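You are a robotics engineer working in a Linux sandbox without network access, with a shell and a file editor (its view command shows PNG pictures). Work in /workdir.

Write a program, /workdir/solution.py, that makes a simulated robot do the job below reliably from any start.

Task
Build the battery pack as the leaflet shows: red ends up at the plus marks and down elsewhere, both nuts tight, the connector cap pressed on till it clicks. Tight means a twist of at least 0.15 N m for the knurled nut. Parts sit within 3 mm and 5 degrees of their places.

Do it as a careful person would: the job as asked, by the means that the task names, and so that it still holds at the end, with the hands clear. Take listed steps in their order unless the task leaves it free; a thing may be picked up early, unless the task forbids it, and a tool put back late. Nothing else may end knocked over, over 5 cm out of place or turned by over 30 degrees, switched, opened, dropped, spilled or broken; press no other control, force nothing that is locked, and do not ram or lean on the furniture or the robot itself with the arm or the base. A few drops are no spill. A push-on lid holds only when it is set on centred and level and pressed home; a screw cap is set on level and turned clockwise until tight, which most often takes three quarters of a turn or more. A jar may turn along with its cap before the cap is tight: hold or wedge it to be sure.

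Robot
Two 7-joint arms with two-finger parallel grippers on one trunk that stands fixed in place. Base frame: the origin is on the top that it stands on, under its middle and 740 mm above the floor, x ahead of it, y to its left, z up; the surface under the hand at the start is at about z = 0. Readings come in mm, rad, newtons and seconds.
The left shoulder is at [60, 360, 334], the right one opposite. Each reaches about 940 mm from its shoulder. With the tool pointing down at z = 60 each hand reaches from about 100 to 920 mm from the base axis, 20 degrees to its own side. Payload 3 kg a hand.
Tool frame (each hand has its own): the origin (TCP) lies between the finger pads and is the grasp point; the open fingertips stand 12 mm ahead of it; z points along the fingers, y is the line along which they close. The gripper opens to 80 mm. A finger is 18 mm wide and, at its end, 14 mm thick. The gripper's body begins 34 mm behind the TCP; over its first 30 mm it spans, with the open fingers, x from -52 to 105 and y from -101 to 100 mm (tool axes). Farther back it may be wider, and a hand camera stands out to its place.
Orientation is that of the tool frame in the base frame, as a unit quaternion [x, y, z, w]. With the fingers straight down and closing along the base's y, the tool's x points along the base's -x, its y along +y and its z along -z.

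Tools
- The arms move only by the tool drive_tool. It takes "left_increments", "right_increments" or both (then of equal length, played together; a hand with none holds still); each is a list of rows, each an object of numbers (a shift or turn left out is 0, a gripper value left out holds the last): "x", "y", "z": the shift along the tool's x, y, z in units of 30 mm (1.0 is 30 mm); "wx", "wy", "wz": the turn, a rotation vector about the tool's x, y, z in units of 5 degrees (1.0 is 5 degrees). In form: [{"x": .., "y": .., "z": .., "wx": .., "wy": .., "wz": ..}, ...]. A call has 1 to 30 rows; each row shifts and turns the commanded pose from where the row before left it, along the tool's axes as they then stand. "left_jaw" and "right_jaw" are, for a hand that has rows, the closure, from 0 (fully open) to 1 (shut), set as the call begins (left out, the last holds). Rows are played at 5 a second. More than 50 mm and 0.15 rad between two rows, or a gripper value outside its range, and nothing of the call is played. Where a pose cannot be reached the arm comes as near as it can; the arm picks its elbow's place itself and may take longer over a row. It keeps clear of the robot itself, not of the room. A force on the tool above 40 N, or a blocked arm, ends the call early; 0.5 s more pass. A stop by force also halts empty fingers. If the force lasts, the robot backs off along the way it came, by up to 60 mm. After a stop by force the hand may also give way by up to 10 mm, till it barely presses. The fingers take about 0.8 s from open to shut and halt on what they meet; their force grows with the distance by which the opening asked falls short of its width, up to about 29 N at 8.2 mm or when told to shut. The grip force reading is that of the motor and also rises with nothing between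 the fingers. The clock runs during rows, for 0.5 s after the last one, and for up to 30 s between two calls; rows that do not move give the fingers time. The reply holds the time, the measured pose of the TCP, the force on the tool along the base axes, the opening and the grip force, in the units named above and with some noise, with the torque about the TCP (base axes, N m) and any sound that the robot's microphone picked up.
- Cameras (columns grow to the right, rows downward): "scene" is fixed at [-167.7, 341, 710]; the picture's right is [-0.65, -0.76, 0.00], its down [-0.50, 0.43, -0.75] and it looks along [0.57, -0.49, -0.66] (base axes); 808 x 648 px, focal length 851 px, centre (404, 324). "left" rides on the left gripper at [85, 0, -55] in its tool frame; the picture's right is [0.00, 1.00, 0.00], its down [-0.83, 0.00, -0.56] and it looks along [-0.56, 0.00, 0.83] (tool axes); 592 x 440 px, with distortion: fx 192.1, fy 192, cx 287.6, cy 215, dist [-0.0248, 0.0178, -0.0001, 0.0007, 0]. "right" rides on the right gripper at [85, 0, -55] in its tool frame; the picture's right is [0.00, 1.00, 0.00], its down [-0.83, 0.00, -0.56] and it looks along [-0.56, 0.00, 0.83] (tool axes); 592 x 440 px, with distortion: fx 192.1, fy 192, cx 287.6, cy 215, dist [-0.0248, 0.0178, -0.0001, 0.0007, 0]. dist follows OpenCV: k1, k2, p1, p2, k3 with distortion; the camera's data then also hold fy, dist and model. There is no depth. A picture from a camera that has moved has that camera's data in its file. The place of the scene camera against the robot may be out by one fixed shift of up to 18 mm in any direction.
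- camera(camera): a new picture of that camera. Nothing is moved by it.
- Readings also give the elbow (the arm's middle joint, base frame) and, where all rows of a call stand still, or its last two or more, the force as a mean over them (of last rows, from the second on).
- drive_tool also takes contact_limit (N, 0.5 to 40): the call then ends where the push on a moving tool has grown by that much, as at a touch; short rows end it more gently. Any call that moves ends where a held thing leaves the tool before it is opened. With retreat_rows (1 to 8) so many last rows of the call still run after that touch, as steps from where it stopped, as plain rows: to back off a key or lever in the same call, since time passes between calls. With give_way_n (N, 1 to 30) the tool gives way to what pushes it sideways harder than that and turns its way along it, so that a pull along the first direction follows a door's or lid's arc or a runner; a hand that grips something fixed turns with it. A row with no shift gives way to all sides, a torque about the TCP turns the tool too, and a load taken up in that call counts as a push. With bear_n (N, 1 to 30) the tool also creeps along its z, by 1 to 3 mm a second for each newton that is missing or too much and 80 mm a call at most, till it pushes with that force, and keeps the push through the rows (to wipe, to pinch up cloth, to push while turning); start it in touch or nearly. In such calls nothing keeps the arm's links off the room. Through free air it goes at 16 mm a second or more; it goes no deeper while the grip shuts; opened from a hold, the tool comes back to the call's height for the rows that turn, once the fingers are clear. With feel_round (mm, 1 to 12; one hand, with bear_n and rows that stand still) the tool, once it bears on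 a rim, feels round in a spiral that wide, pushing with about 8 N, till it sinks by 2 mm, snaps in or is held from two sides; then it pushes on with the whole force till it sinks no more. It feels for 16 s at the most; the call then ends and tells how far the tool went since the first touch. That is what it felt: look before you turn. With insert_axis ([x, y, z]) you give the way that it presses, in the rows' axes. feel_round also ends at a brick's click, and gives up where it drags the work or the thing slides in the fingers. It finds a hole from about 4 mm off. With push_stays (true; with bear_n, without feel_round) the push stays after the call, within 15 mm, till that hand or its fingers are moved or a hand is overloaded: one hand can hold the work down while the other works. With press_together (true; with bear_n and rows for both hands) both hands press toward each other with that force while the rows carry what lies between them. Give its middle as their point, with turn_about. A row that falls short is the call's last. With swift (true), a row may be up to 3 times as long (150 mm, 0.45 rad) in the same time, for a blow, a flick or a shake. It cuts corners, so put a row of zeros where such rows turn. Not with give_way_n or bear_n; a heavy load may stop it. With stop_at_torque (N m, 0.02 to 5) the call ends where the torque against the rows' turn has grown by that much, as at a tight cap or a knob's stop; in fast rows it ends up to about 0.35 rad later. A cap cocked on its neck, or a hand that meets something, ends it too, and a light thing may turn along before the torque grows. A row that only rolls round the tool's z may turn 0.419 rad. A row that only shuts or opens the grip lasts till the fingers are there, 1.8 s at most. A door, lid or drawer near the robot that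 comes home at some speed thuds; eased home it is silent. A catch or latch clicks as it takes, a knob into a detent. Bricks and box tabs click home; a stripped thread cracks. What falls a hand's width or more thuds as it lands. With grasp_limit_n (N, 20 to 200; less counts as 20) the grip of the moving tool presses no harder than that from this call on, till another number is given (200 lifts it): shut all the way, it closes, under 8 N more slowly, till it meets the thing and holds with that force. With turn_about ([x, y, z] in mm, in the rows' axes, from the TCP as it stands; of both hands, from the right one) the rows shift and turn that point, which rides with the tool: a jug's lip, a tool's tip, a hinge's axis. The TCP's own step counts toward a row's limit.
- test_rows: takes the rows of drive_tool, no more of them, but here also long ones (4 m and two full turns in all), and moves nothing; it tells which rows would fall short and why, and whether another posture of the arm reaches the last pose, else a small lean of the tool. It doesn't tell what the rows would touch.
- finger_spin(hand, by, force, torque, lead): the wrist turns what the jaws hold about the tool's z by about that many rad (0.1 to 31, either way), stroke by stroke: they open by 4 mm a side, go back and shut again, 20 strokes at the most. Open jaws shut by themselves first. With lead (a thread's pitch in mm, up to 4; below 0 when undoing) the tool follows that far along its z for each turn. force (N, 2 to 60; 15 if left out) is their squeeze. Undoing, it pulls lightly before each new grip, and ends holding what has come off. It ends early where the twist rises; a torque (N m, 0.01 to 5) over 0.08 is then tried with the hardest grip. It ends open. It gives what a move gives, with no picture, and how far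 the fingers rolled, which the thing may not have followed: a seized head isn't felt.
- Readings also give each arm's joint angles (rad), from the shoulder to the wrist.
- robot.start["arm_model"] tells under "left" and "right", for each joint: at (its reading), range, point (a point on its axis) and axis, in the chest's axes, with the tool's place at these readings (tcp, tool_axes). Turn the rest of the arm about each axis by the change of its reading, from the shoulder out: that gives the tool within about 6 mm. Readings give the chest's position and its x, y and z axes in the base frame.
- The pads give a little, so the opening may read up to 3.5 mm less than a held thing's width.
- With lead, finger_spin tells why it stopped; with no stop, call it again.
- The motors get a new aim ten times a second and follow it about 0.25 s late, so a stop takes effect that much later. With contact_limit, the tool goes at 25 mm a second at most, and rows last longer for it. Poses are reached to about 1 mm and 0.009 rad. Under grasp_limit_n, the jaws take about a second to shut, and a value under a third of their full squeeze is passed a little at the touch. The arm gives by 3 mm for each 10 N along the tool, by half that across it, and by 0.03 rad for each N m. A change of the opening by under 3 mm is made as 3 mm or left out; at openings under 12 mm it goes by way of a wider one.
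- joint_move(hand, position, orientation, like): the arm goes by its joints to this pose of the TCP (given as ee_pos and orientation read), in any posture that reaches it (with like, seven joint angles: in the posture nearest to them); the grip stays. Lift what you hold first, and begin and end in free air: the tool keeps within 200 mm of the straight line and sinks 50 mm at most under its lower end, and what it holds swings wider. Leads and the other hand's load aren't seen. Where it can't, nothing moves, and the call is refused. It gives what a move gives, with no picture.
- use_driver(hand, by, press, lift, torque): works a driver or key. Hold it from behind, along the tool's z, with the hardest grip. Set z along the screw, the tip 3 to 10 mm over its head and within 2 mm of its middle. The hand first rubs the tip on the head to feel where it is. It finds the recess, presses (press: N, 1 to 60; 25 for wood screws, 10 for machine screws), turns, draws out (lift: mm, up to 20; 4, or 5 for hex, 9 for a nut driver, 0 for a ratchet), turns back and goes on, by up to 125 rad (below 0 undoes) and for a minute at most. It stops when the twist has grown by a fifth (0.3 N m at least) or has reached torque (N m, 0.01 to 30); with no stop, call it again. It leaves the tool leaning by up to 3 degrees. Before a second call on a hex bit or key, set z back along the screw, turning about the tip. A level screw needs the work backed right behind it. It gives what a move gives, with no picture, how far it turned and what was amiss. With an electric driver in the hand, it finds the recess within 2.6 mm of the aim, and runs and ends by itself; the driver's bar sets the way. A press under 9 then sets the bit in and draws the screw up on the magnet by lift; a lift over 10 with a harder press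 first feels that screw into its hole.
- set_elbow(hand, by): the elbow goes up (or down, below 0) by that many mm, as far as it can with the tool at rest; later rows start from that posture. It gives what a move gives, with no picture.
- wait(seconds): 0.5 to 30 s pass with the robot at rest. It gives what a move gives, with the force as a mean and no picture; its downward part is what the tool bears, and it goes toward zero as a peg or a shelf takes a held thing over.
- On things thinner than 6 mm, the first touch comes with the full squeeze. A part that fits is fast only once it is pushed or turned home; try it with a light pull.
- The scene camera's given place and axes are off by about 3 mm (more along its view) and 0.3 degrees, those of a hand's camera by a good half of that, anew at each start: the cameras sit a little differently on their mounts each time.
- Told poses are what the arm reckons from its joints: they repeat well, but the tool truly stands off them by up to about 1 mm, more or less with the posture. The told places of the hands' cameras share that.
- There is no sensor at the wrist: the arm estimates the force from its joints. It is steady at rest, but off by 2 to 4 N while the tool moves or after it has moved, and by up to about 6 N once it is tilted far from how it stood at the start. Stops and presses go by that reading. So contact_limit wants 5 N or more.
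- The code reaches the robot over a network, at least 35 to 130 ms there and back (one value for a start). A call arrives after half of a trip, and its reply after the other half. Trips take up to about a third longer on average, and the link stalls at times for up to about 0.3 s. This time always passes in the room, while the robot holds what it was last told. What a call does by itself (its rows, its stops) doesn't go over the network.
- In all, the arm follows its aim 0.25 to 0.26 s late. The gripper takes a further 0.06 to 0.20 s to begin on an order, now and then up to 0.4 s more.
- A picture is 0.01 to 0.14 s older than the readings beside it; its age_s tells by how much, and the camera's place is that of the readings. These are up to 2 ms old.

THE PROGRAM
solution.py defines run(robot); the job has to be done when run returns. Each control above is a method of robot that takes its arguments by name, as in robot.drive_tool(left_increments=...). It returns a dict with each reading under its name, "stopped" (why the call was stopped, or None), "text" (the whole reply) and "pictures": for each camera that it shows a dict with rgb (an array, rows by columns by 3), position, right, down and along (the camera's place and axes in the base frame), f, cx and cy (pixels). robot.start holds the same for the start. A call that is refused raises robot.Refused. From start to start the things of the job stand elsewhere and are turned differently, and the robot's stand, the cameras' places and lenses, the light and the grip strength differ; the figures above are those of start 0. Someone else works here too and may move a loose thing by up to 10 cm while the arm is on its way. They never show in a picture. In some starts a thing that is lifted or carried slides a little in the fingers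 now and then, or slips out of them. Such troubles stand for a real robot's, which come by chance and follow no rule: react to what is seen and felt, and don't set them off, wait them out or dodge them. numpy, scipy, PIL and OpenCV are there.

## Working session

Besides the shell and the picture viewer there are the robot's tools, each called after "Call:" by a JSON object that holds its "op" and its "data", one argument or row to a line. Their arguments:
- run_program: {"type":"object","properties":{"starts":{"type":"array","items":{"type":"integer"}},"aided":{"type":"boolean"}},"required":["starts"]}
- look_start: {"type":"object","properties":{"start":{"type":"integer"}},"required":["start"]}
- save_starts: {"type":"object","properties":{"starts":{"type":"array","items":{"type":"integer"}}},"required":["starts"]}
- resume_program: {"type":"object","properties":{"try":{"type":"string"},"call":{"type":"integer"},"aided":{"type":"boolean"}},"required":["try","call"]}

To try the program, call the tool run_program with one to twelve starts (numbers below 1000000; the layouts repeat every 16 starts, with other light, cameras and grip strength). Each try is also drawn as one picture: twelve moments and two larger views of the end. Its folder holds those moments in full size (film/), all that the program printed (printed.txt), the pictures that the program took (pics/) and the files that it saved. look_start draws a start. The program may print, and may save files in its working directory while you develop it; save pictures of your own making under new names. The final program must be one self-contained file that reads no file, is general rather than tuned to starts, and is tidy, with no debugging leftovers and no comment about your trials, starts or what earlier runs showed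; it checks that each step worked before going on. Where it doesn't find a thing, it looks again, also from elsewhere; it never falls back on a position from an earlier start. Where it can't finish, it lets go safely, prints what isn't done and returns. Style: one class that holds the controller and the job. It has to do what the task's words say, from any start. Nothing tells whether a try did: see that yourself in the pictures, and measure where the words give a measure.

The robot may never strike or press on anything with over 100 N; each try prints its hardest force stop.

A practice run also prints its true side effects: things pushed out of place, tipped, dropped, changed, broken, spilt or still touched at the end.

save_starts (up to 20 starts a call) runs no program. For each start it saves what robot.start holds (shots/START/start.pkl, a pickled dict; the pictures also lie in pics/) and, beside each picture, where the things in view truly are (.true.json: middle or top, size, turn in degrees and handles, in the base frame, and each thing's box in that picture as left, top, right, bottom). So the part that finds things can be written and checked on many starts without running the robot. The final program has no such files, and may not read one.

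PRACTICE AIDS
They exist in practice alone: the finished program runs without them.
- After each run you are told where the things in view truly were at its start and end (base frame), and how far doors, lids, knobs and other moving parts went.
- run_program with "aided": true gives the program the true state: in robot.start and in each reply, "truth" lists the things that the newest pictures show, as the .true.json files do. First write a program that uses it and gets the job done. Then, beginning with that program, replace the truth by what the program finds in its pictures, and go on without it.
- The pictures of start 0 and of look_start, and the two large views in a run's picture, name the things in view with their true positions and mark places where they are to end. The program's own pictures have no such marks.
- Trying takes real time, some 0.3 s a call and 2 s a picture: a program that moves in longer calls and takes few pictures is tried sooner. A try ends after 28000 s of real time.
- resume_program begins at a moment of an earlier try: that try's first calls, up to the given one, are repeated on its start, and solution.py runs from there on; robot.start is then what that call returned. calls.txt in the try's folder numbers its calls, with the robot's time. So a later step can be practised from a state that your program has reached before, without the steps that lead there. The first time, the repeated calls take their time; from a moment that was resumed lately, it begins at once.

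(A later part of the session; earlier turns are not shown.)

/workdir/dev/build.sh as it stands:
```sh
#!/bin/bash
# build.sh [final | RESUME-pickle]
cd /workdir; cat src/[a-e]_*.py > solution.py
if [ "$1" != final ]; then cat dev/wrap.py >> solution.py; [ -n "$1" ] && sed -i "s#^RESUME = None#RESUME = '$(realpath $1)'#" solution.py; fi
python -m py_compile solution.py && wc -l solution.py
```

```bash
cd /workdir; dev/build.sh final; python - <<'E'
import ast,re
s=open('solution.py').read();t=ast.parse(s)
names=[n.name for n in ast.walk(t) if isinstance(n,ast.FunctionDef)]+[x.id for n in t.body if isinstance(n,ast.Assign) for g in n.targets for x in ast.walk(g) if isinstance(x,ast.Name)]+[a.name for n in t.body if isinstance(n,(ast.Import,ast.ImportFrom)) for a in n.names]
print([n for n in names if len(re.findall(r'\b%s\b'%n,s))<2])
for f in ast.walk(t):
    if isinstance(f,ast.FunctionDef):
        loads={n.id for n in ast.walk(f) if isinstance(n,ast.Name) and isinstance(n.ctx,ast.Load)}
        un=[n.id for n in ast.walk(f) if isinstance(n,ast.Name) and isinstance(n.ctx,ast.Store) and n.id not in loads and n.id!='_']+[a.arg for a in f.args.args if a.arg not in loads and a.arg!='self']
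        if un: print(f.name,un)
print([i+1 for i,l in enumerate(s.split('\n')) if len(l)>120])
E
grep -n "print\|open(\|truth\|pickle" solution.py; grep -n "  # \|^# " solution.py | cut -c1-170
```

```text
1974 solution.py
['run', '__init__', 'numpy']
[]
1955:            print('Setback:', setback)
1957:        print('Not fitted: ' + ', '.join(left) if left else 'The pack is built.')
1966:                print('Setback:', setback)
22:# ---------------------------------------------------------------- poses
67:# ---------------------------------------------------------------- shapes
184:# ---------------------------------------------------------------- the hand
204:# ---------------------------------------------------------------- pictures
206:# Typical colours, as the logarithms of red and of blue over green.
210:# The classes that a colour is seen in, with what its blurred rim turns into.
231:    colours[(colours == GREY) & near_mat & near_wood] = MAT  # the two blur into grey at the mat's edge
277:# ---------------------------------------------------------------- fitting models to edges
377:    if thing.kind in ROUND:  # a spin about its own axis doesn't show
411:            if thing.kind == 'nut':  # its sides mirror the floor
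437:# ---------------------------------------------------------------- finding things
441:POSTS = ((60, 360, 96), (60, -360, 96), (0, 0, 60))  # the robot's own columns and mast: x, y and radius
443:         'collar': (GREY, 1), 'cover': (GREY, 1), 'nut': (GREY, 2)}  # main colour and number
444:# The part's own axes that can point up.
628:        if kind == 'nut':  # it mirrors its surroundings, so its colour is no guide
655:    if kind == 'bridge' and not best.resting:  # upside down it shows the same plate, but no knob
812:# ---------------------------------------------------------------- the arms
871:# ---------------------------------------------------------------- room for the hand
874:CRAMPED = np.array([np.inf, 4, 1.5, .5, 0])  # the cost of a pose by how many of the margins it keeps
942:# ---------------------------------------------------------------- paths
1004:# ---------------------------------------------------------------- grips
1024:GAPE, RELEASE = 12, 7  # how much wider than a part the jaws open to take it and to let it go
1086:        topple = over and kind in FLAT  # a flat part is stood up till it falls over; any other takes two turns
1107:                elif not (fitting and kind == 'cover' and placed[2, 3] > MAT_TOP + 7):  # on its stand
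1207:# ---------------------------------------------------------------- the job
1210:READY = [.7, -.3, 0, 2.25, 0, 1.2, -.7]  # joint angles of either arm, high over the mat
1211:AWAY = [.2, -.6, -1.3, 2.2, -.6, 1.1, 0]  # and out at its own side
1251:    # ------------------------------------------------------------ moving
1357:    # ------------------------------------------------------------ what stands where
1390:    # ------------------------------------------------------------ looking
1526:    # ------------------------------------------------------------ planning
1641:    # ------------------------------------------------------------ handling
1645:        if not part.resting and self.reply['time'] > part.views[0].time + 150:  # what leans may creep
1920:    # ------------------------------------------------------------ the whole job
```

Call:
{"op": "run_program", "data": {
  "starts": [64,66,68,70,71,72,73,74,76,77]
}}

```text
start 64: the program ran to its end; ended at 2264 s after 1333 calls; force stops 0; side effects: none; picture: runs/041_start64/film.png
truly, at the start (base frame, mm): lithium cell middle [362.0, 178.0, 47.0], turned -90.0 degrees; lithium cell middle [200.0, 8.0, 33.0], turned 132.0 degrees; lithium cell middle [514.0, 140.0, 9.0], turned -92.0 degrees; lithium cell middle [424.0, 132.0, 47.0], turned 120.0 degrees; lithium cell middle [362.0, 86.0, 47.0], turned -170.0 degrees; lithium cell middle [424.0, 86.0, 47.0], turned -100.0 degrees; lithium cell middle [447.0, -18.0, 47.0], turned -131.0 degrees; lithium cell middle [313.0, 72.0, 47.0], turned -133.0 degrees; rod sleeve middle [367.0, 230.0, 15.0], turned 177.0 degrees; contact bridge middle [248.0, -74.0, 22.0], turned 54.0 degrees; rod sleeve middle [274.0, -211.0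, 29.0], turned 154.0 degrees; contact bridge middle [197.0, -370.0, 8.0], turned -136.0 degrees; cell collar middle [414.0, -304.0, 24.0], turned 93.0 degrees; pack cover middle [344.0, -272.0, 25.0], turned -90.0 degrees; knurled nut middle [195.0, 86.0, 10.0], turned 90.0 degrees; knurled nut middle [255.0, -5.0, 21.0], turned -90.0 degrees
truly, at the end (base frame, mm): lithium cell middle [328.0, -105.0, 52.0], turned -90.0 degrees; lithium cell middle [328.0, -82.0, 52.0], turned 177.0 degrees; lithium cell middle [352.0, -82.0, 52.0], turned 63.0 degrees; lithium cell middle [352.0, -105.0, 52.0], turned 120.0 degrees; lithium cell middle [352.0, -58.0, 52.0], turned -170.0 degrees; lithium cell middle [328.0, -59.0, 52.0], turned -55.0 degrees; lithium cell middle [329.0, -36.0, 52.0], turned -72.0 degrees; contact bridge middle [340.0, -47.0, 92.0], turned 0.0 degrees; rod sleeve middle [340.0, -130.0, 56.0], turned 48.0 degrees; contact bridge middle [197.0, -369.0, 8.0], turned -136.0 degrees; cell collar middle [340.0, -70.0, 80.0], turned 90.0 degrees; pack cover middle [259.0, -240.0, 17.0], turned -90.0 degrees; knurled nut middle [195.0, 86.0, 10.0], turned 90.0 degrees; knurled nut middle [255.0, -5.0, 21.0], turned -90.0 degrees; connector cap middle [175.0, -173.0, 8.0], turned 81.0 degrees; orange crew t-shirt middle [98.0, -650.0, 30.0], its own corners (two of the hem, then the upper outer ends) [[21.0, -629.0, 2.0], [87.0, -679.0, 5.0], [86.0, -736.0, 1.0], [43.0, -561.0, 1.0]], the middle of its top edge [197.0, -675.0, 9.0], 18% lying open
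Setback: the fingers have missed the bridge
Setback: the fingers have missed the bridge
Setback: the fingers have missed the bridge
Setback: the fingers have missed the bridge
Setback: the fingers have missed the bridge
Setback: the fingers have missed the bridge
Setback: the fingers have met something on the way down to the bridge
Setback: no bridge can be reached
Setback: no bridge can be reached
Setback: no bridge can be reached
Setback: no bridge can be reached
Setback: no bridge can be reached
Setback: no bridge can be reached
Setback: no bridge can be reached
Setback: no bridge can be reached
Setback: no bridge can be reached
Setback: no bridge can be reached
Not fitted: bridge, cover, nut, nut, cap

start 66: the program ran to its end; ended at 1482 s after 766 calls; force stops 0; side effects: none; picture: runs/041_start66/film.png
truly, at the start (base frame, mm): lithium cell middle [312.0, 228.0, 47.0], turned -90.0 degrees; lithium cell middle [220.0, 134.0, 47.0], turned -104.0 degrees; lithium cell middle [452.0, -83.0, 24.0], turned 91.0 degrees; lithium cell middle [374.0, 182.0, 47.0], turned 120.0 degrees; lithium cell middle [312.0, 136.0, 47.0], turned -170.0 degrees; lithium cell middle [374.0, 136.0, 47.0], turned -100.0 degrees; lithium cell middle [360.0, -85.0, 47.0], turned 115.0 degrees; lithium cell middle [348.0, -121.0, 47.0], turned -109.0 degrees; rod sleeve middle [348.0, 276.0, 6.0], turned 175.0 degrees; contact bridge middle [164.0, 158.0, 22.0], turned -105.0 degrees; rod sleeve middle [384.0, 284.0, 15.0], turned -178.0 degrees; contact bridge middle [190.0, -306.0, 19.0], turned 38.0 degrees; cell collar middle [385.0, -244.0, 24.0], turned 93.0 degrees; pack cover middle [294.0, -222.0, 25.0], turned -90.0 degrees; knurled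 nut middle [141.0, 100.0, 7.0], turned -129.0 degrees; knurled nut middle [214.0, 20.0, 21.0], turned 76.0 degrees
truly, at the end (base frame, mm): contact bridge middle [291.0, 3.0, 92.0], turned -91.0 degrees; contact bridge middle [289.0, -42.0, 92.0], turned 89.0 degrees; cell collar middle [290.0, -19.0, 80.0], turned 89.0 degrees; pack cover middle [290.0, -20.0, 93.0], turned -91.0 degrees; knurled nut middle [290.0, 40.0, 103.0], turned -118.0 degrees; knurled nut middle [289.0, -80.0, 103.0], turned 37.0 degrees; connector cap middle [289.0, -108.0, 39.0], turned 90.0 degrees; battery kit leaflet middle [564.0, -48.0, 133.0], turned -87.0 degrees; cell holder middle [290.0, -34.0, 60.0], turned -90.0 degrees; folded orange t-shirt middle [40.0, -1023.0, 31.0], turned -89.0 degrees; battery kit board middle [290.0, -20.0, 13.0], turned -90.0 degrees; folded orange t-shirt middle [48.0, -1018.0, 10.0], turned -91.0 degrees
The pack is built.

start 68: the program ran to its end; ended at 1577 s after 833 calls; force stops 0; side effects: none; picture: runs/041_start68/film.png
truly, at the start (base frame, mm): lithium cell middle [362.0, 128.0, 47.0], turned -90.0 degrees; lithium cell middle [321.0, 124.0, 47.0], turned 82.0 degrees; lithium cell middle [502.0, 6.0, 24.0], turned -27.0 degrees; lithium cell middle [424.0, 82.0, 47.0], turned 120.0 degrees; lithium cell middle [362.0, 36.0, 47.0], turned -170.0 degrees; lithium cell middle [424.0, 36.0, 47.0], turned -100.0 degrees; lithium cell middle [490.0, -303.0, 33.0], turned 60.0 degrees; lithium cell middle [315.0, 65.0, 47.0], turned 135.0 degrees; rod sleeve middle [190.0, -90.0, 15.0], turned 172.0 degrees; contact bridge middle [264.0, -382.0, 22.0], turned 93.0 degrees; rod sleeve middle [288.0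, 30.0, 29.0], turned 8.0 degrees; contact bridge middle [474.0, -380.0, 21.0], turned 130.0 degrees; cell collar middle [411.0, -179.0, 24.0], turned -92.0 degrees; pack cover middle [344.0, -322.0, 25.0], turned -90.0 degrees; knurled nut middle [262.0, 105.0, 21.0], turned 32.0 degrees; knurled nut middle [211.0, 20.0, 21.0], turned -87.0 degrees
truly, at the end (base frame, mm): contact bridge middle [340.0, -97.0, 92.0], turned 89.0 degrees; contact bridge middle [340.0, -142.0, 92.0], turned 180.0 degrees; cell collar middle [340.0, -120.0, 80.0], turned -90.0 degrees; pack cover middle [340.0, -120.0, 93.0], turned -90.0 degrees; knurled nut middle [340.0, -59.0, 103.0], turned -47.0 degrees; knurled nut middle [340.0, -179.0, 103.0], turned -121.0 degrees; connector cap middle [339.0, -207.0, 39.0], turned -90.0 degrees; orange crew t-shirt middle [99.0, -700.0, 30.0], its own corners (two of the hem, then the upper outer ends) [[21.0, -679.0, 2.0], [87.0, -729.0, 5.0], [86.0, -786.0, 1.0], [44.0, -611.0, 1.0]], the middle of its top edge [197.0, -725.0, 9.0], 18% lying open; battery kit leaflet middle [615.0, -120.0, 133.0], turned -90.0 degrees; cell holder middle [340.0, -134.0, 60.0], turned -90.0 degrees; battery kit board middle [340.0, -120.0, 13.0], turned -90.0 degrees; folded orange t-shirt middle [90.0, -1123.0, 31.0], turned -89.0 degrees; folded orange t-shirt middle [99.0, -1118.0, 10.0], turned -91.0 degrees
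Setback: the sleeve has slipped out of the fingers
Setback: the bridge has slipped out of the fingers
The pack is built.

start 70: the program ran to its end; ended at 1630 s after 878 calls; force stops 0; side effects: none; picture: runs/041_start70/film.png
truly, at the start (base frame, mm): lithium cell middle [362.0, 178.0, 47.0], turned -90.0 degrees; lithium cell middle [177.0, 67.0, 9.0], turned -76.0 degrees; lithium cell middle [438.0, -65.0, 47.0], turned -50.0 degrees; lithium cell middle [424.0, 132.0, 47.0], turned 120.0 degrees; lithium cell middle [362.0, 86.0, 47.0], turned -170.0 degrees; lithium cell middle [424.0, 86.0, 47.0], turned -100.0 degrees; lithium cell middle [503.0, 55.0, 9.0], turned -90.0 degrees; lithium cell middle [464.0, 148.0, 47.0], turned -35.0 degrees; rod sleeve middle [405.0, 229.0, 15.0], turned -35.0 degrees; contact bridge middle [189.0, -260.0, 15.0], turned 96.0 degrees; rod sleeve middle [275.0, 199.0, 29.0], turned -173.0 degrees; contact bridge middle [220.0, -88.0, 22.0], turned 99.0 degrees; cell collar middle [444.0, -203.0, 24.0], turned -85.0 degrees; pack cover middle [344.0, -272.0, 25.0], turned -90.0 degrees; knurled nut middle [265.0, 43.0, 21.0], turned -73.0 degrees; knurled nut middle [197.0, 14.0, 7.0], turned -12.0 degrees
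truly, at the end (base frame, mm): lithium cell middle [328.0, -104.0, 52.0], turned -15.0 degrees; lithium cell middle [328.0, -58.0, 52.0], turned -100.0 degrees; lithium cell middle [328.0, -81.0, 52.0], turned -120.0 degrees; lithium cell middle [328.0, -35.0, 52.0], turned -37.0 degrees; contact bridge middle [340.0, -93.0, 92.0], turned 0.0 degrees; contact bridge middle [340.0, -47.0, 92.0], turned 90.0 degrees; cell collar middle [340.0, -70.0, 80.0], turned -90.0 degrees; pack cover middle [340.0, -71.0, 93.0], turned -90.0 degrees; knurled nut middle [340.0, -10.0, 103.0], turned -114.0 degrees; knurled nut middle [339.0, -130.0, 103.0], turned -107.0 degrees; connector cap middle [339.0, -158.0, 39.0], turned -90.0 degrees; orange crew t-shirt middle [98.0, -650.0, 30.0], its own corners (two of the hem, then the upper outer ends) [[21.0, -629.0, 2.0], [87.0, -679.0, 5.0], [86.0, -736.0, 1.0], [43.0, -561.0, 1.0]], the middle of its top edge [197.0, -675.0, 9.0], 18% lying open; cell holder middle [340.0, -84.0, 60.0], turned -90.0 degrees; folded orange t-shirt middle [90.0, -1073.0, 31.0], turned -89.0 degrees; battery kit board middle [340.0, -70.0, 13.0], turned -90.0 degrees; folded orange t-shirt middle [98.0, -1068.0, 10.0], turned -91.0 degrees
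Setback: the fingers have missed the collar
The pack is built.

start 71: the program ran to its end; ended at 1454 s after 740 calls; force stops 0; side effects: none; picture: runs/041_start71/film.png
truly, at the start (base frame, mm): lithium cell middle [362.0, 178.0, 47.0], turned -90.0 degrees; lithium cell middle [234.0, 109.0, 47.0], turned -77.0 degrees; lithium cell middle [502.0, -78.0, 24.0], turned -48.0 degrees; lithium cell middle [424.0, 132.0, 47.0], turned 120.0 degrees; lithium cell middle [362.0, 86.0, 47.0], turned -170.0 degrees; lithium cell middle [424.0, 86.0, 47.0], turned -100.0 degrees; lithium cell middle [492.0, -179.0, 33.0], turned 174.0 degrees; lithium cell middle [491.0, -140.0, 33.0], turned 17.0 degrees; rod sleeve middle [233.0, -127.0, 29.0], turned 126.0 degrees; contact bridge middle [277.0, -203.0, 22.0], turned -99.0 degrees; rod sleeve middle [226.0, -76.0, 29.0], turned 118.0 degrees; contact bridge middle [229.0, -302.0, 22.0], turned 57.0 degrees; cell collar middle [430.0, -268.0, 24.0], turned -90.0 degrees; pack cover middle [344.0, -272.0, 25.0], turned -90.0 degrees; knurled nut middle [227.0, 70.0, 21.0], turned 90.0 degrees; knurled nut middle [192.0, -47.0, 7.0], turned 71.0 degrees
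truly, at the end (base frame, mm): lithium cell middle [328.0, -81.0, 52.0], turned -122.0 degrees; lithium cell middle [328.0, -104.0, 52.0], turned 76.0 degrees; lithium cell middle [328.0, -58.0, 52.0], turned 131.0 degrees; lithium cell middle [329.0, -35.0, 52.0], turned 22.0 degrees; contact bridge middle [340.0, -47.0, 92.0], turned -90.0 degrees; contact bridge middle [339.0, -93.0, 92.0], turned 90.0 degrees; cell collar middle [340.0, -70.0, 80.0], turned -90.0 degrees; pack cover middle [339.0, -70.0, 93.0], turned -90.0 degrees; knurled nut middle [340.0, -9.0, 103.0], turned 55.0 degrees; knurled nut middle [339.0, -129.0, 103.0], turned -8.0 degrees; connector cap middle [339.0, -157.0, 39.0], turned -90.0 degrees; orange crew t-shirt middle [99.0, -650.0, 30.0], its own corners (two of the hem, then the upper outer ends) [[21.0, -629.0, 2.0], [87.0, -679.0, 5.0], [86.0, -736.0, 1.0], [43.0, -561.0, 1.0]], the middle of its top edge [197.0, -675.0, 9.0], 18% lying open; battery kit leaflet middle [615.0, -70.0, 133.0], turned -90.0 degrees; cell holder middle [340.0, -84.0, 60.0], turned -90.0 degrees; folded orange t-shirt middle [90.0, -1073.0, 31.0], turned -89.0 degrees; battery kit board middle [340.0, -70.0, 13.0], turned -90.0 degrees
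Setback: the cell has slipped out of the fingers
The pack is built.

start 72: the program ran to its end; ended at 2297 s after 1239 calls; force stops 0; side effects: none; picture: runs/041_start72/film.png
truly, at the start (base frame, mm): lithium cell middle [362.0, 178.0, 47.0], turned -90.0 degrees; lithium cell middle [217.0, 176.0, 47.0], turned -117.0 degrees; lithium cell middle [362.0, 132.0, 47.0], turned 50.0 degrees; lithium cell middle [424.0, 132.0, 47.0], turned 120.0 degrees; lithium cell middle [362.0, 86.0, 47.0], turned -170.0 degrees; lithium cell middle [424.0, 86.0, 47.0], turned -100.0 degrees; lithium cell middle [501.0, -93.0, 27.0], turned 122.0 degrees; lithium cell middle [444.0, -174.0, 47.0], turned -74.0 degrees; rod sleeve middle [199.0, 222.0, 15.0], turned -149.0 degrees; contact bridge middle [255.0, -181.0, 22.0], turned 84.0 degrees; rod sleeve middle [294.0, -113.0, 29.0], turned -88.0 degrees; contact bridge middle [238.0, -379.0, 8.0], turned -63.0 degrees; cell collar middle [430.0, -268.0, 24.0], turned -90.0 degrees; pack cover middle [344.0, -272.0, 25.0], turned -90.0 degrees; knurled nut middle [179.0, 62.0, 7.0], turned -91.0 degrees; knurled nut middle [275.0, -3.0, 21.0], turned -176.0 degrees
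truly, at the end (base frame, mm): contact bridge middle [340.0, -47.0, 92.0], turned 90.0 degrees; contact bridge middle [340.0, -93.0, 92.0], turned -90.0 degrees; cell collar middle [340.0, -70.0, 80.0], turned -90.0 degrees; pack cover middle [340.0, -70.0, 93.0], turned -90.0 degrees; knurled nut middle [341.0, -130.0, 103.0], turned 107.0 degrees; knurled nut middle [340.0, -10.0, 103.0], turned 163.0 degrees; connector cap middle [341.0, -158.0, 39.0], turned -90.0 degrees; battery kit leaflet middle [607.0, -72.0, 133.0], turned -91.0 degrees; power plug middle [151.0, 704.0, 6.0], turned 90.0 degrees; cell holder middle [340.0, -84.0, 60.0], turned -89.0 degrees; wiring chart middle [523.0, 835.0, 133.0], turned -90.0 degrees; power plug middle [151.0, 660.0, 6.0], turned 90.0 degrees; battery kit board middle [340.0, -70.0, 13.0], turned -90.0 degrees; video lead middle [37.0, 886.0, 3.0]; power lead middle [37.0, 784.0, 3.0]; data lead middle [37.0, 988.0, 2.0]
Setback: the cell has slipped out of the fingers
Setback: a nut is no longer where it was
Setback: a nut is no longer where it was
Setback: a nut is no longer where it was
Setback: a nut is no longer where it was
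Setback: a nut is no longer where it was
Setback: a nut is no longer where it was
Setback: a nut is no longer where it was
Setback: a nut is no longer where it was
Setback: the collar has slipped out of the fingers
Setback: the fingers have missed the collar
The pack is built.

start 73: the program ran to its end; ended at 1017 s after 684 calls; force stops 0; side effects: none; picture: runs/041_start73/film.png
truly, at the start (base frame, mm): lithium cell middle [362.0, 178.0, 47.0], turned -90.0 degrees; lithium cell middle [219.0, 31.0, 47.0], turned 10.0 degrees; lithium cell middle [458.0, -33.0, 47.0], turned 86.0 degrees; lithium cell middle [424.0, 132.0, 47.0], turned 120.0 degrees; lithium cell middle [362.0, 86.0, 47.0], turned -170.0 degrees; lithium cell middle [424.0, 86.0, 47.0], turned -100.0 degrees; lithium cell middle [492.0, 1.0, 33.0], turned -75.0 degrees; lithium cell middle [495.0, -137.0, 33.0], turned 15.0 degrees; rod sleeve middle [227.0, 222.0, 15.0], turned -37.0 degrees; contact bridge middle [200.0, -207.0, 18.0], turned 119.0 degrees; rod sleeve middle [433.0, 238.0, 15.0], turned -98.0 degrees; contact bridge middle [221.0, -316.0, 22.0], turned -173.0 degrees; cell collar middle [430.0, -268.0, 24.0], turned -90.0 degrees; pack cover middle [344.0, -272.0, 25.0], turned -90.0 degrees; knurled nut middle [181.0, 100.0, 7.0], turned 105.0 degrees; knurled nut middle [275.0, -17.0, 21.0], turned 148.0 degrees
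truly, at the end (base frame, mm): 
 hand): the arm was blocked (arm near the robot's body); the commanded pose is now the measured one
Setback: the left arm fell short: stopped in row 3 (left hand): the arm was blocked (arm near the robot's body); the commanded pose is now the measured one
Setback: the left arm fell short: stopped in row 2 (left hand): the arm was blocked (arm near the robot's body); the commanded pose is now the measured one
Setback: the left arm fell short: stopped in row 2 (left hand): the arm was blocked (arm near the robot's body); the commanded pose is now the measured one
Setback: the left arm fell short: stopped in row 1 (left hand): the arm was blocked (arm near the robot's body); the commanded pose is now the measured one
Setback: the left arm fell short: stopped in row 2 (left hand): the arm was blocked (arm near the robot's body); the commanded pose is now the measured one
Setback: the left arm fell short: stopped in row 1 (left hand): the arm was blocked (arm near the robot's body); the commanded pose is now the measured one
Setback: the left arm fell short: stopped in row 2 (left hand): the arm was blocked (arm near the robot's body); the commanded pose is now the measured one
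Setback: the left arm fell short: stopped in row 2 (left hand): the arm was blocked (arm near the robot's body); the commanded pose is now the measured one
Setback: the left arm fell short: stopped in row 2 (left hand): the arm was blocked (arm near the robot's body); the commanded pose is now the measured one
Setback: the left arm fell short: stopped in row 2 (left hand): the arm was blocked (arm near the robot's body); the commanded pose is now the measured one
Setback: the left arm fell short: stopped in row 1 (left hand): the arm was blocked (arm near the robot's body); the commanded pose is now the measured one
Setback: the left arm fell short: stopped in row 2 (left hand): the arm was blocked (arm near the robot's body); the commanded pose is now the measured one
Setback: the left arm fell short: stopped in row 1 (left hand): the arm was blocked (arm near the robot's body); the commanded pose is now the measured one
Setback: the left arm fell short: stopped in row 1 (left hand): the arm was blocked (arm near the robot's body); the commanded pose is now the measured one
Setback: the left arm fell short: stopped in row 1 (left hand): the arm was blocked (arm near the robot's body); the commanded pose is now the measured one
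Setback: the left arm fell short: None
Not fitted: nut, cap

start 74: the program ran to its end; ended at 1409 s after 797 calls; force stops 0; side effects: none; picture: runs/041_start74/film.png
truly, at the start (base frame, mm): lithium cell middle [362.0, 178.0, 47.0], turned -90.0 degrees; lithium cell middle [227.0, 238.0, 33.0], turned 161.0 degrees; lithium cell middle [482.0, 70.0, 33.0], turned 34.0 degrees; lithium cell middle [424.0, 132.0, 47.0], turned 120.0 degrees; lithium cell middle [362.0, 86.0, 47.0], turned -170.0 degrees; lithium cell middle [424.0, 86.0, 47.0], turned -100.0 degrees; lithium cell middle [440.0, -7.0, 47.0], turned 51.0 degrees; lithium cell middle [401.0, -230.0, 47.0], turned -118.0 degrees; rod sleeve middle [275.0, 199.0, 29.0], turned 170.0 degrees; contact bridge middle [265.0, -308.0, 22.0], turned 73.0 degrees; rod sleeve middle [192.0, -6.0, 6.0], turned 89.0 degrees; contact bridge middle [270.0, -158.0, 22.0], turned 15.0 degrees; cell collar middle [423.0, -112.0, 24.0], turned -92.0 degrees; pack cover middle [344.0, -272.0, 25.0], turned -90.0 degrees; knurled nut middle [268.0, 153.0, 21.0], turned -144.0 degrees; knurled nut middle [264.0, -15.0, 21.0], turned 77.0 degrees
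truly, at the end (base frame, mm): lithium cell middle [329.0, -36.0, 52.0], turned -150.0 degrees; contact bridge middle [340.0, -48.0, 92.0], turned 90.0 degrees; contact bridge middle [340.0, -93.0, 92.0], turned 0.0 degrees; cell collar middle [340.0, -71.0, 80.0], turned -90.0 degrees; pack cover middle [341.0, -70.0, 93.0], turned -90.0 degrees; knurled nut middle [340.0, -10.0, 103.0], turned 156.0 degrees; knurled nut middle [340.0, -130.0, 103.0], turned 44.0 degrees; connector cap middle [339.0, -158.0, 39.0], turned 90.0 degrees; orange crew t-shirt middle [98.0, -650.0, 30.0], its own corners (two of the hem, then the upper outer ends) [[21.0, -629.0, 2.0], [87.0, -679.0, 5.0], [86.0, -736.0, 1.0], [43.0, -561.0, 1.0]], the middle of its top edge [197.0, -675.0, 9.0], 18% lying open; battery kit leaflet middle [615.0, -70.0, 133.0], turned -90.0 degrees; cell holder middle [340.0, -84.0, 60.0], turned -90.0 degrees; folded orange t-shirt middle [90.0, -1073.0, 31.0], turned -89.0 degrees; battery kit board middle [340.0, -70.0, 13.0], turned -90.0 degrees; folded orange t-shirt middle [98.0, -1068.0, 10.0], turned -91.0 degrees
Setback: the cell has slipped out of the fingers
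The pack is built.

start 76: the program ran to its end; ended at 1205 s after 616 calls; force stops 0; side effects: none; picture: runs/041_start76/film.png
truly, at the start (base frame, mm): lithium cell middle [362.0, 228.0, 47.0], turned -90.0 degrees; lithium cell middle [227.0, 140.0, 47.0], turned -178.0 degrees; lithium cell middle [528.0, 215.0, 33.0], turned 76.0 degrees; lithium cell middle [424.0, 182.0, 47.0], turned 120.0 degrees; lithium cell middle [362.0, 136.0, 47.0], turned -170.0 degrees; lithium cell middle [424.0, 136.0, 47.0], turned -100.0 degrees; lithium cell middle [402.0, 12.0, 47.0], turned -109.0 degrees; lithium cell middle [324.0, 201.0, 47.0], turned -102.0 degrees; rod sleeve middle [294.0, 126.0, 29.0], turned -85.0 degrees; contact bridge middle [262.0, -170.0, 22.0], turned -90.0 degrees; rod sleeve middle [191.0, 237.0, 15.0], turned 162.0 degrees; contact bridge middle [198.0, -196.0, 17.0], turned -155.0 degrees; cell collar middle [431.0, -175.0, 24.0], turned -96.0 degrees; pack cover middle [344.0, -222.0, 25.0], turned -90.0 degrees; knurled nut middle [201.0, 95.0, 10.0], turned -91.0 degrees; knurled nut middle [284.0, 68.0, 21.0], turned 125.0 degrees
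truly, at the end (base frame, mm): lithium cell middle [328.0, -55.0, 52.0], turned 121.0 degrees; lithium cell middle [329.0, -9.0, 52.0], turned 101.0 degrees; lithium cell middle [329.0, 14.0, 52.0], turned -66.0 degrees; lithium cell middle [328.0, -32.0, 52.0], turned -102.0 degrees; contact bridge middle [340.0, -44.0, 92.0], turned -91.0 degrees; contact bridge middle [340.0, 2.0, 92.0], turned 179.0 degrees; cell collar middle [340.0, -21.0, 80.0], turned -91.0 degrees; pack cover middle [340.0, -21.0, 93.0], turned -91.0 degrees; knurled nut middle [340.0, 40.0, 103.0], turned -79.0 degrees; knurled nut middle [339.0, -80.0, 103.0], turned 86.0 degrees; connector cap middle [339.0, -108.0, 39.0], turned -90.0 degrees; battery kit leaflet middle [601.0, -32.0, 133.0], turned -92.0 degrees; folded orange t-shirt middle [90.0, -1023.0, 31.0], turned -89.0 degrees; cell holder middle [340.0, -35.0, 60.0], turned -90.0 degrees; folded orange t-shirt middle [98.0, -1018.0, 10.0], turned -91.0 degrees; battery kit board middle [340.0, -20.0, 13.0], turned -90.0 degrees
The pack is built.

start 77: the program ran to its end; ended at 1328 s after 691 calls; force stops 0; side effects: none; picture: runs/041_start77/film.png
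truly, at the start (base frame, mm): lithium cell middle [362.0, 178.0, 47.0], turned -90.0 degrees; lithium cell middle [169.0, 159.0, 9.0], turned -91.0 degrees; lithium cell middle [482.0, -58.0, 33.0], turned 31.0 degrees; lithium cell middle [424.0, 132.0, 47.0], turned 120.0 degrees; lithium cell middle [362.0, 86.0, 47.0], turned -170.0 degrees; lithium cell middle [424.0, 86.0, 47.0], turned -100.0 degrees; lithium cell middle [403.0, -159.0, 47.0], turned -63.0 degrees; lithium cell middle [317.0, 149.0, 47.0], turned 88.0 degrees; rod sleeve middle [216.0, -32.0, 29.0], turned -59.0 degrees; contact bridge middle [268.0, -176.0, 22.0], turned 146.0 degrees; rod sleeve middle [277.0, -119.0, 29.0], turned 4.0 degrees; contact bridge middle [201.0, -334.0, 18.0], turned -12.0 degrees; cell collar middle [430.0, -268.0, 24.0], turned -90.0 degrees; pack cover middle [344.0, -272.0, 25.0], turned -90.0 degrees; knurled nut middle [191.0, 30.0, 7.0], turned -66.0 degrees; knurled nut middle [267.0, -37.0, 21.0], turned 36.0 degrees
truly, at the end (base frame, mm): contact bridge middle [340.0, -47.0, 92.0], turned -180.0 degrees; contact bridge middle [340.0, -93.0, 92.0], turned 90.0 degrees; cell collar middle [340.0, -70.0, 80.0], turned -90.0 degrees; pack cover middle [340.0, -69.0, 93.0], turned -90.0 degrees; knurled nut middle [340.0, -10.0, 103.0], turned -148.0 degrees; knurled nut middle [340.0, -130.0, 103.0], turned -72.0 degrees; connector cap middle [341.0, -158.0, 39.0], turned 90.0 degrees; orange crew t-shirt middle [99.0, -650.0, 30.0], its own corners (two of the hem, then the upper outer ends) [[21.0, -629.0, 2.0], [87.0, -679.0, 5.0], [86.0, -736.0, 1.0], [43.0, -561.0, 1.0]], the middle of its top edge [197.0, -675.0, 9.0], 18% lying open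; battery kit leaflet middle [615.0, -70.0, 133.0], turned -90.0 degrees; cell holder middle [340.0, -84.0, 60.0], turned -90.0 degrees; folded orange t-shirt middle [90.0, -1073.0, 31.0], turned -89.0 degrees; battery kit board middle [340.0, -70.0, 13.0], turned -90.0 degrees; folded orange t-shirt middle [99.0, -1068.0, 10.0], turned -91.0 degrees
The pack is built.
```

```bash
cd /workdir; wc -l src/*; cat runs/041_start73/printed.txt; tail -n 80 runs/041_start73/calls.txt
```

```text
   201 src/a_geometry.py
   233 src/b_vision.py
   375 src/c_finding.py
   395 src/d_planning.py
   770 src/e_job.py
  1974 total
Setback: the left arm fell short: None
Setback: the left arm fell short: stopped in row 2 (left hand): the arm was blocked (arm near the robot's body); the commanded pose is now the measured one
Setback: the left arm fell short: stopped in row 3 (left hand): the arm was blocked (arm near the robot's body); the commanded pose is now the measured one
Setback: the left arm fell short: stopped in row 2 (left hand): the arm was blocked (arm near the robot's body); the commanded pose is now the measured one
Setback: the left arm fell short: stopped in row 2 (left hand): the arm was blocked (arm near the robot's body); the commanded pose is now the measured one
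Setback: the left arm fell short: stopped in row 1 (left hand): the arm was blocked (arm near the robot's body); the commanded pose is now the measured one
Setback: the left arm fell short: stopped in row 2 (left hand): the arm was blocked (arm near the robot's body); the commanded pose is now the measured one
Setback: the left arm fell short: stopped in row 1 (left hand): the arm was blocked (arm near the robot's body); the commanded pose is now the measured one
Setback: the left arm fell short: stopped in row 2 (left hand): the arm was blocked (arm near the robot's body); the commanded pose is now the measured one
Setback: the left arm fell short: stopped in row 2 (left hand): the arm was blocked (arm near the robot's body); the commanded pose is now the measured one
Setback: the left arm fell short: stopped in row 2 (left hand): the arm was blocked (arm near the robot's body); the commanded pose is now the measured one
Setback: the left arm fell short: stopped in row 2 (left hand): the arm was blocked (arm near the robot's body); the commanded pose is now the measured one
Setback: the left arm fell short: stopped in row 1 (left hand): the arm was blocked (arm near the robot's body); the commanded pose is now the measured one
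Setback: the left arm fell short: stopped in row 2 (left hand): the arm was blocked (arm near the robot's body); the commanded pose is now the measured one
Setback: the left arm fell short: stopped in row 1 (left hand): the arm was blocked (arm near the robot's body); the commanded pose is now the measured one
Setback: the left arm fell short: stopped in row 1 (left hand): the arm was blocked (arm near the robot's body); the commanded pose is now the measured one
Setback: the left arm fell short: stopped in row 1 (left hand): the arm was blocked (arm near the robot's body); the commanded pose is now the measured one
Setback: the left arm fell short: None
Not fitted: nut, cap
605 773.8 s camera
606 778.8 s drive_tool
607 779.8 s drive_tool
608 780.8 s drive_tool
609 783.0 s drive_tool
610 784.0 s drive_tool
611 785.2 s drive_tool
612 785.3 s camera
613 786.9 s test_rows
614 787.0 s test_rows
615 791.8 s drive_tool
616 793.1 s drive_tool
617 793.2 s camera
618 797.5 s drive_tool
619 797.5 s camera
620 798.9 s drive_tool
621 799.9 s drive_tool
622 801.7 s drive_tool
623 802.7 s drive_tool
624 803.9 s drive_tool
625 804.2 s test_rows
626 806.6 s drive_tool
627 806.7 s camera
628 808.5 s drive_tool
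629 809.5 s drive_tool
630 810.5 s drive_tool
631 811.5 s drive_tool
632 812.5 s drive_tool
633 814.0 s drive_tool
634 863.9 s finger_spin
635 923.0 s finger_spin
636 961.0 s finger_spin
637 962.1 s drive_tool
638 962.2 s camera
639 976.0 s test_rows
640 976.1 s test_rows
641 976.2 s test_rows
642 976.5 s test_rows
643 976.6 s test_rows
644 976.7 s test_rows
645 978.7 s test_rows
646 978.8 s test_rows
647 982.2 s drive_tool
648 983.0 s drive_tool
649 983.1 s camera
650 988.0 s drive_tool
651 988.1 s camera
652 989.4 s drive_tool
653 990.5 s drive_tool
654 992.3 s drive_tool
655 993.3 s drive_tool
656 994.5 s drive_tool
657 994.8 s test_rows
658 995.7 s drive_tool
659 996.8 s drive_tool
660 997.6 s drive_tool
661 998.4 s drive_tool
662 999.1 s drive_tool
663 999.9 s drive_tool
664 1000.6 s drive_tool
665 1001.9 s drive_tool
666 1002.7 s drive_tool
667 1003.5 s drive_tool
668 1004.3 s drive_tool
669 1005.1 s drive_tool
670 1005.9 s drive_tool
671 1006.7 s drive_tool
672 1007.4 s drive_tool
673 1008.1 s drive_tool
674 1011.5 s drive_tool
675 1012.5 s drive_tool
676 1013.7 s drive_tool
677 1014.0 s test_rows
678 1014.1 s test_rows
679 1014.2 s test_rows
680 1014.3 s test_rows
681 1014.4 s test_rows
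682 1014.5 s test_rows
683 1015.8 s set_elbow
684 1017.3 s drive_tool
```

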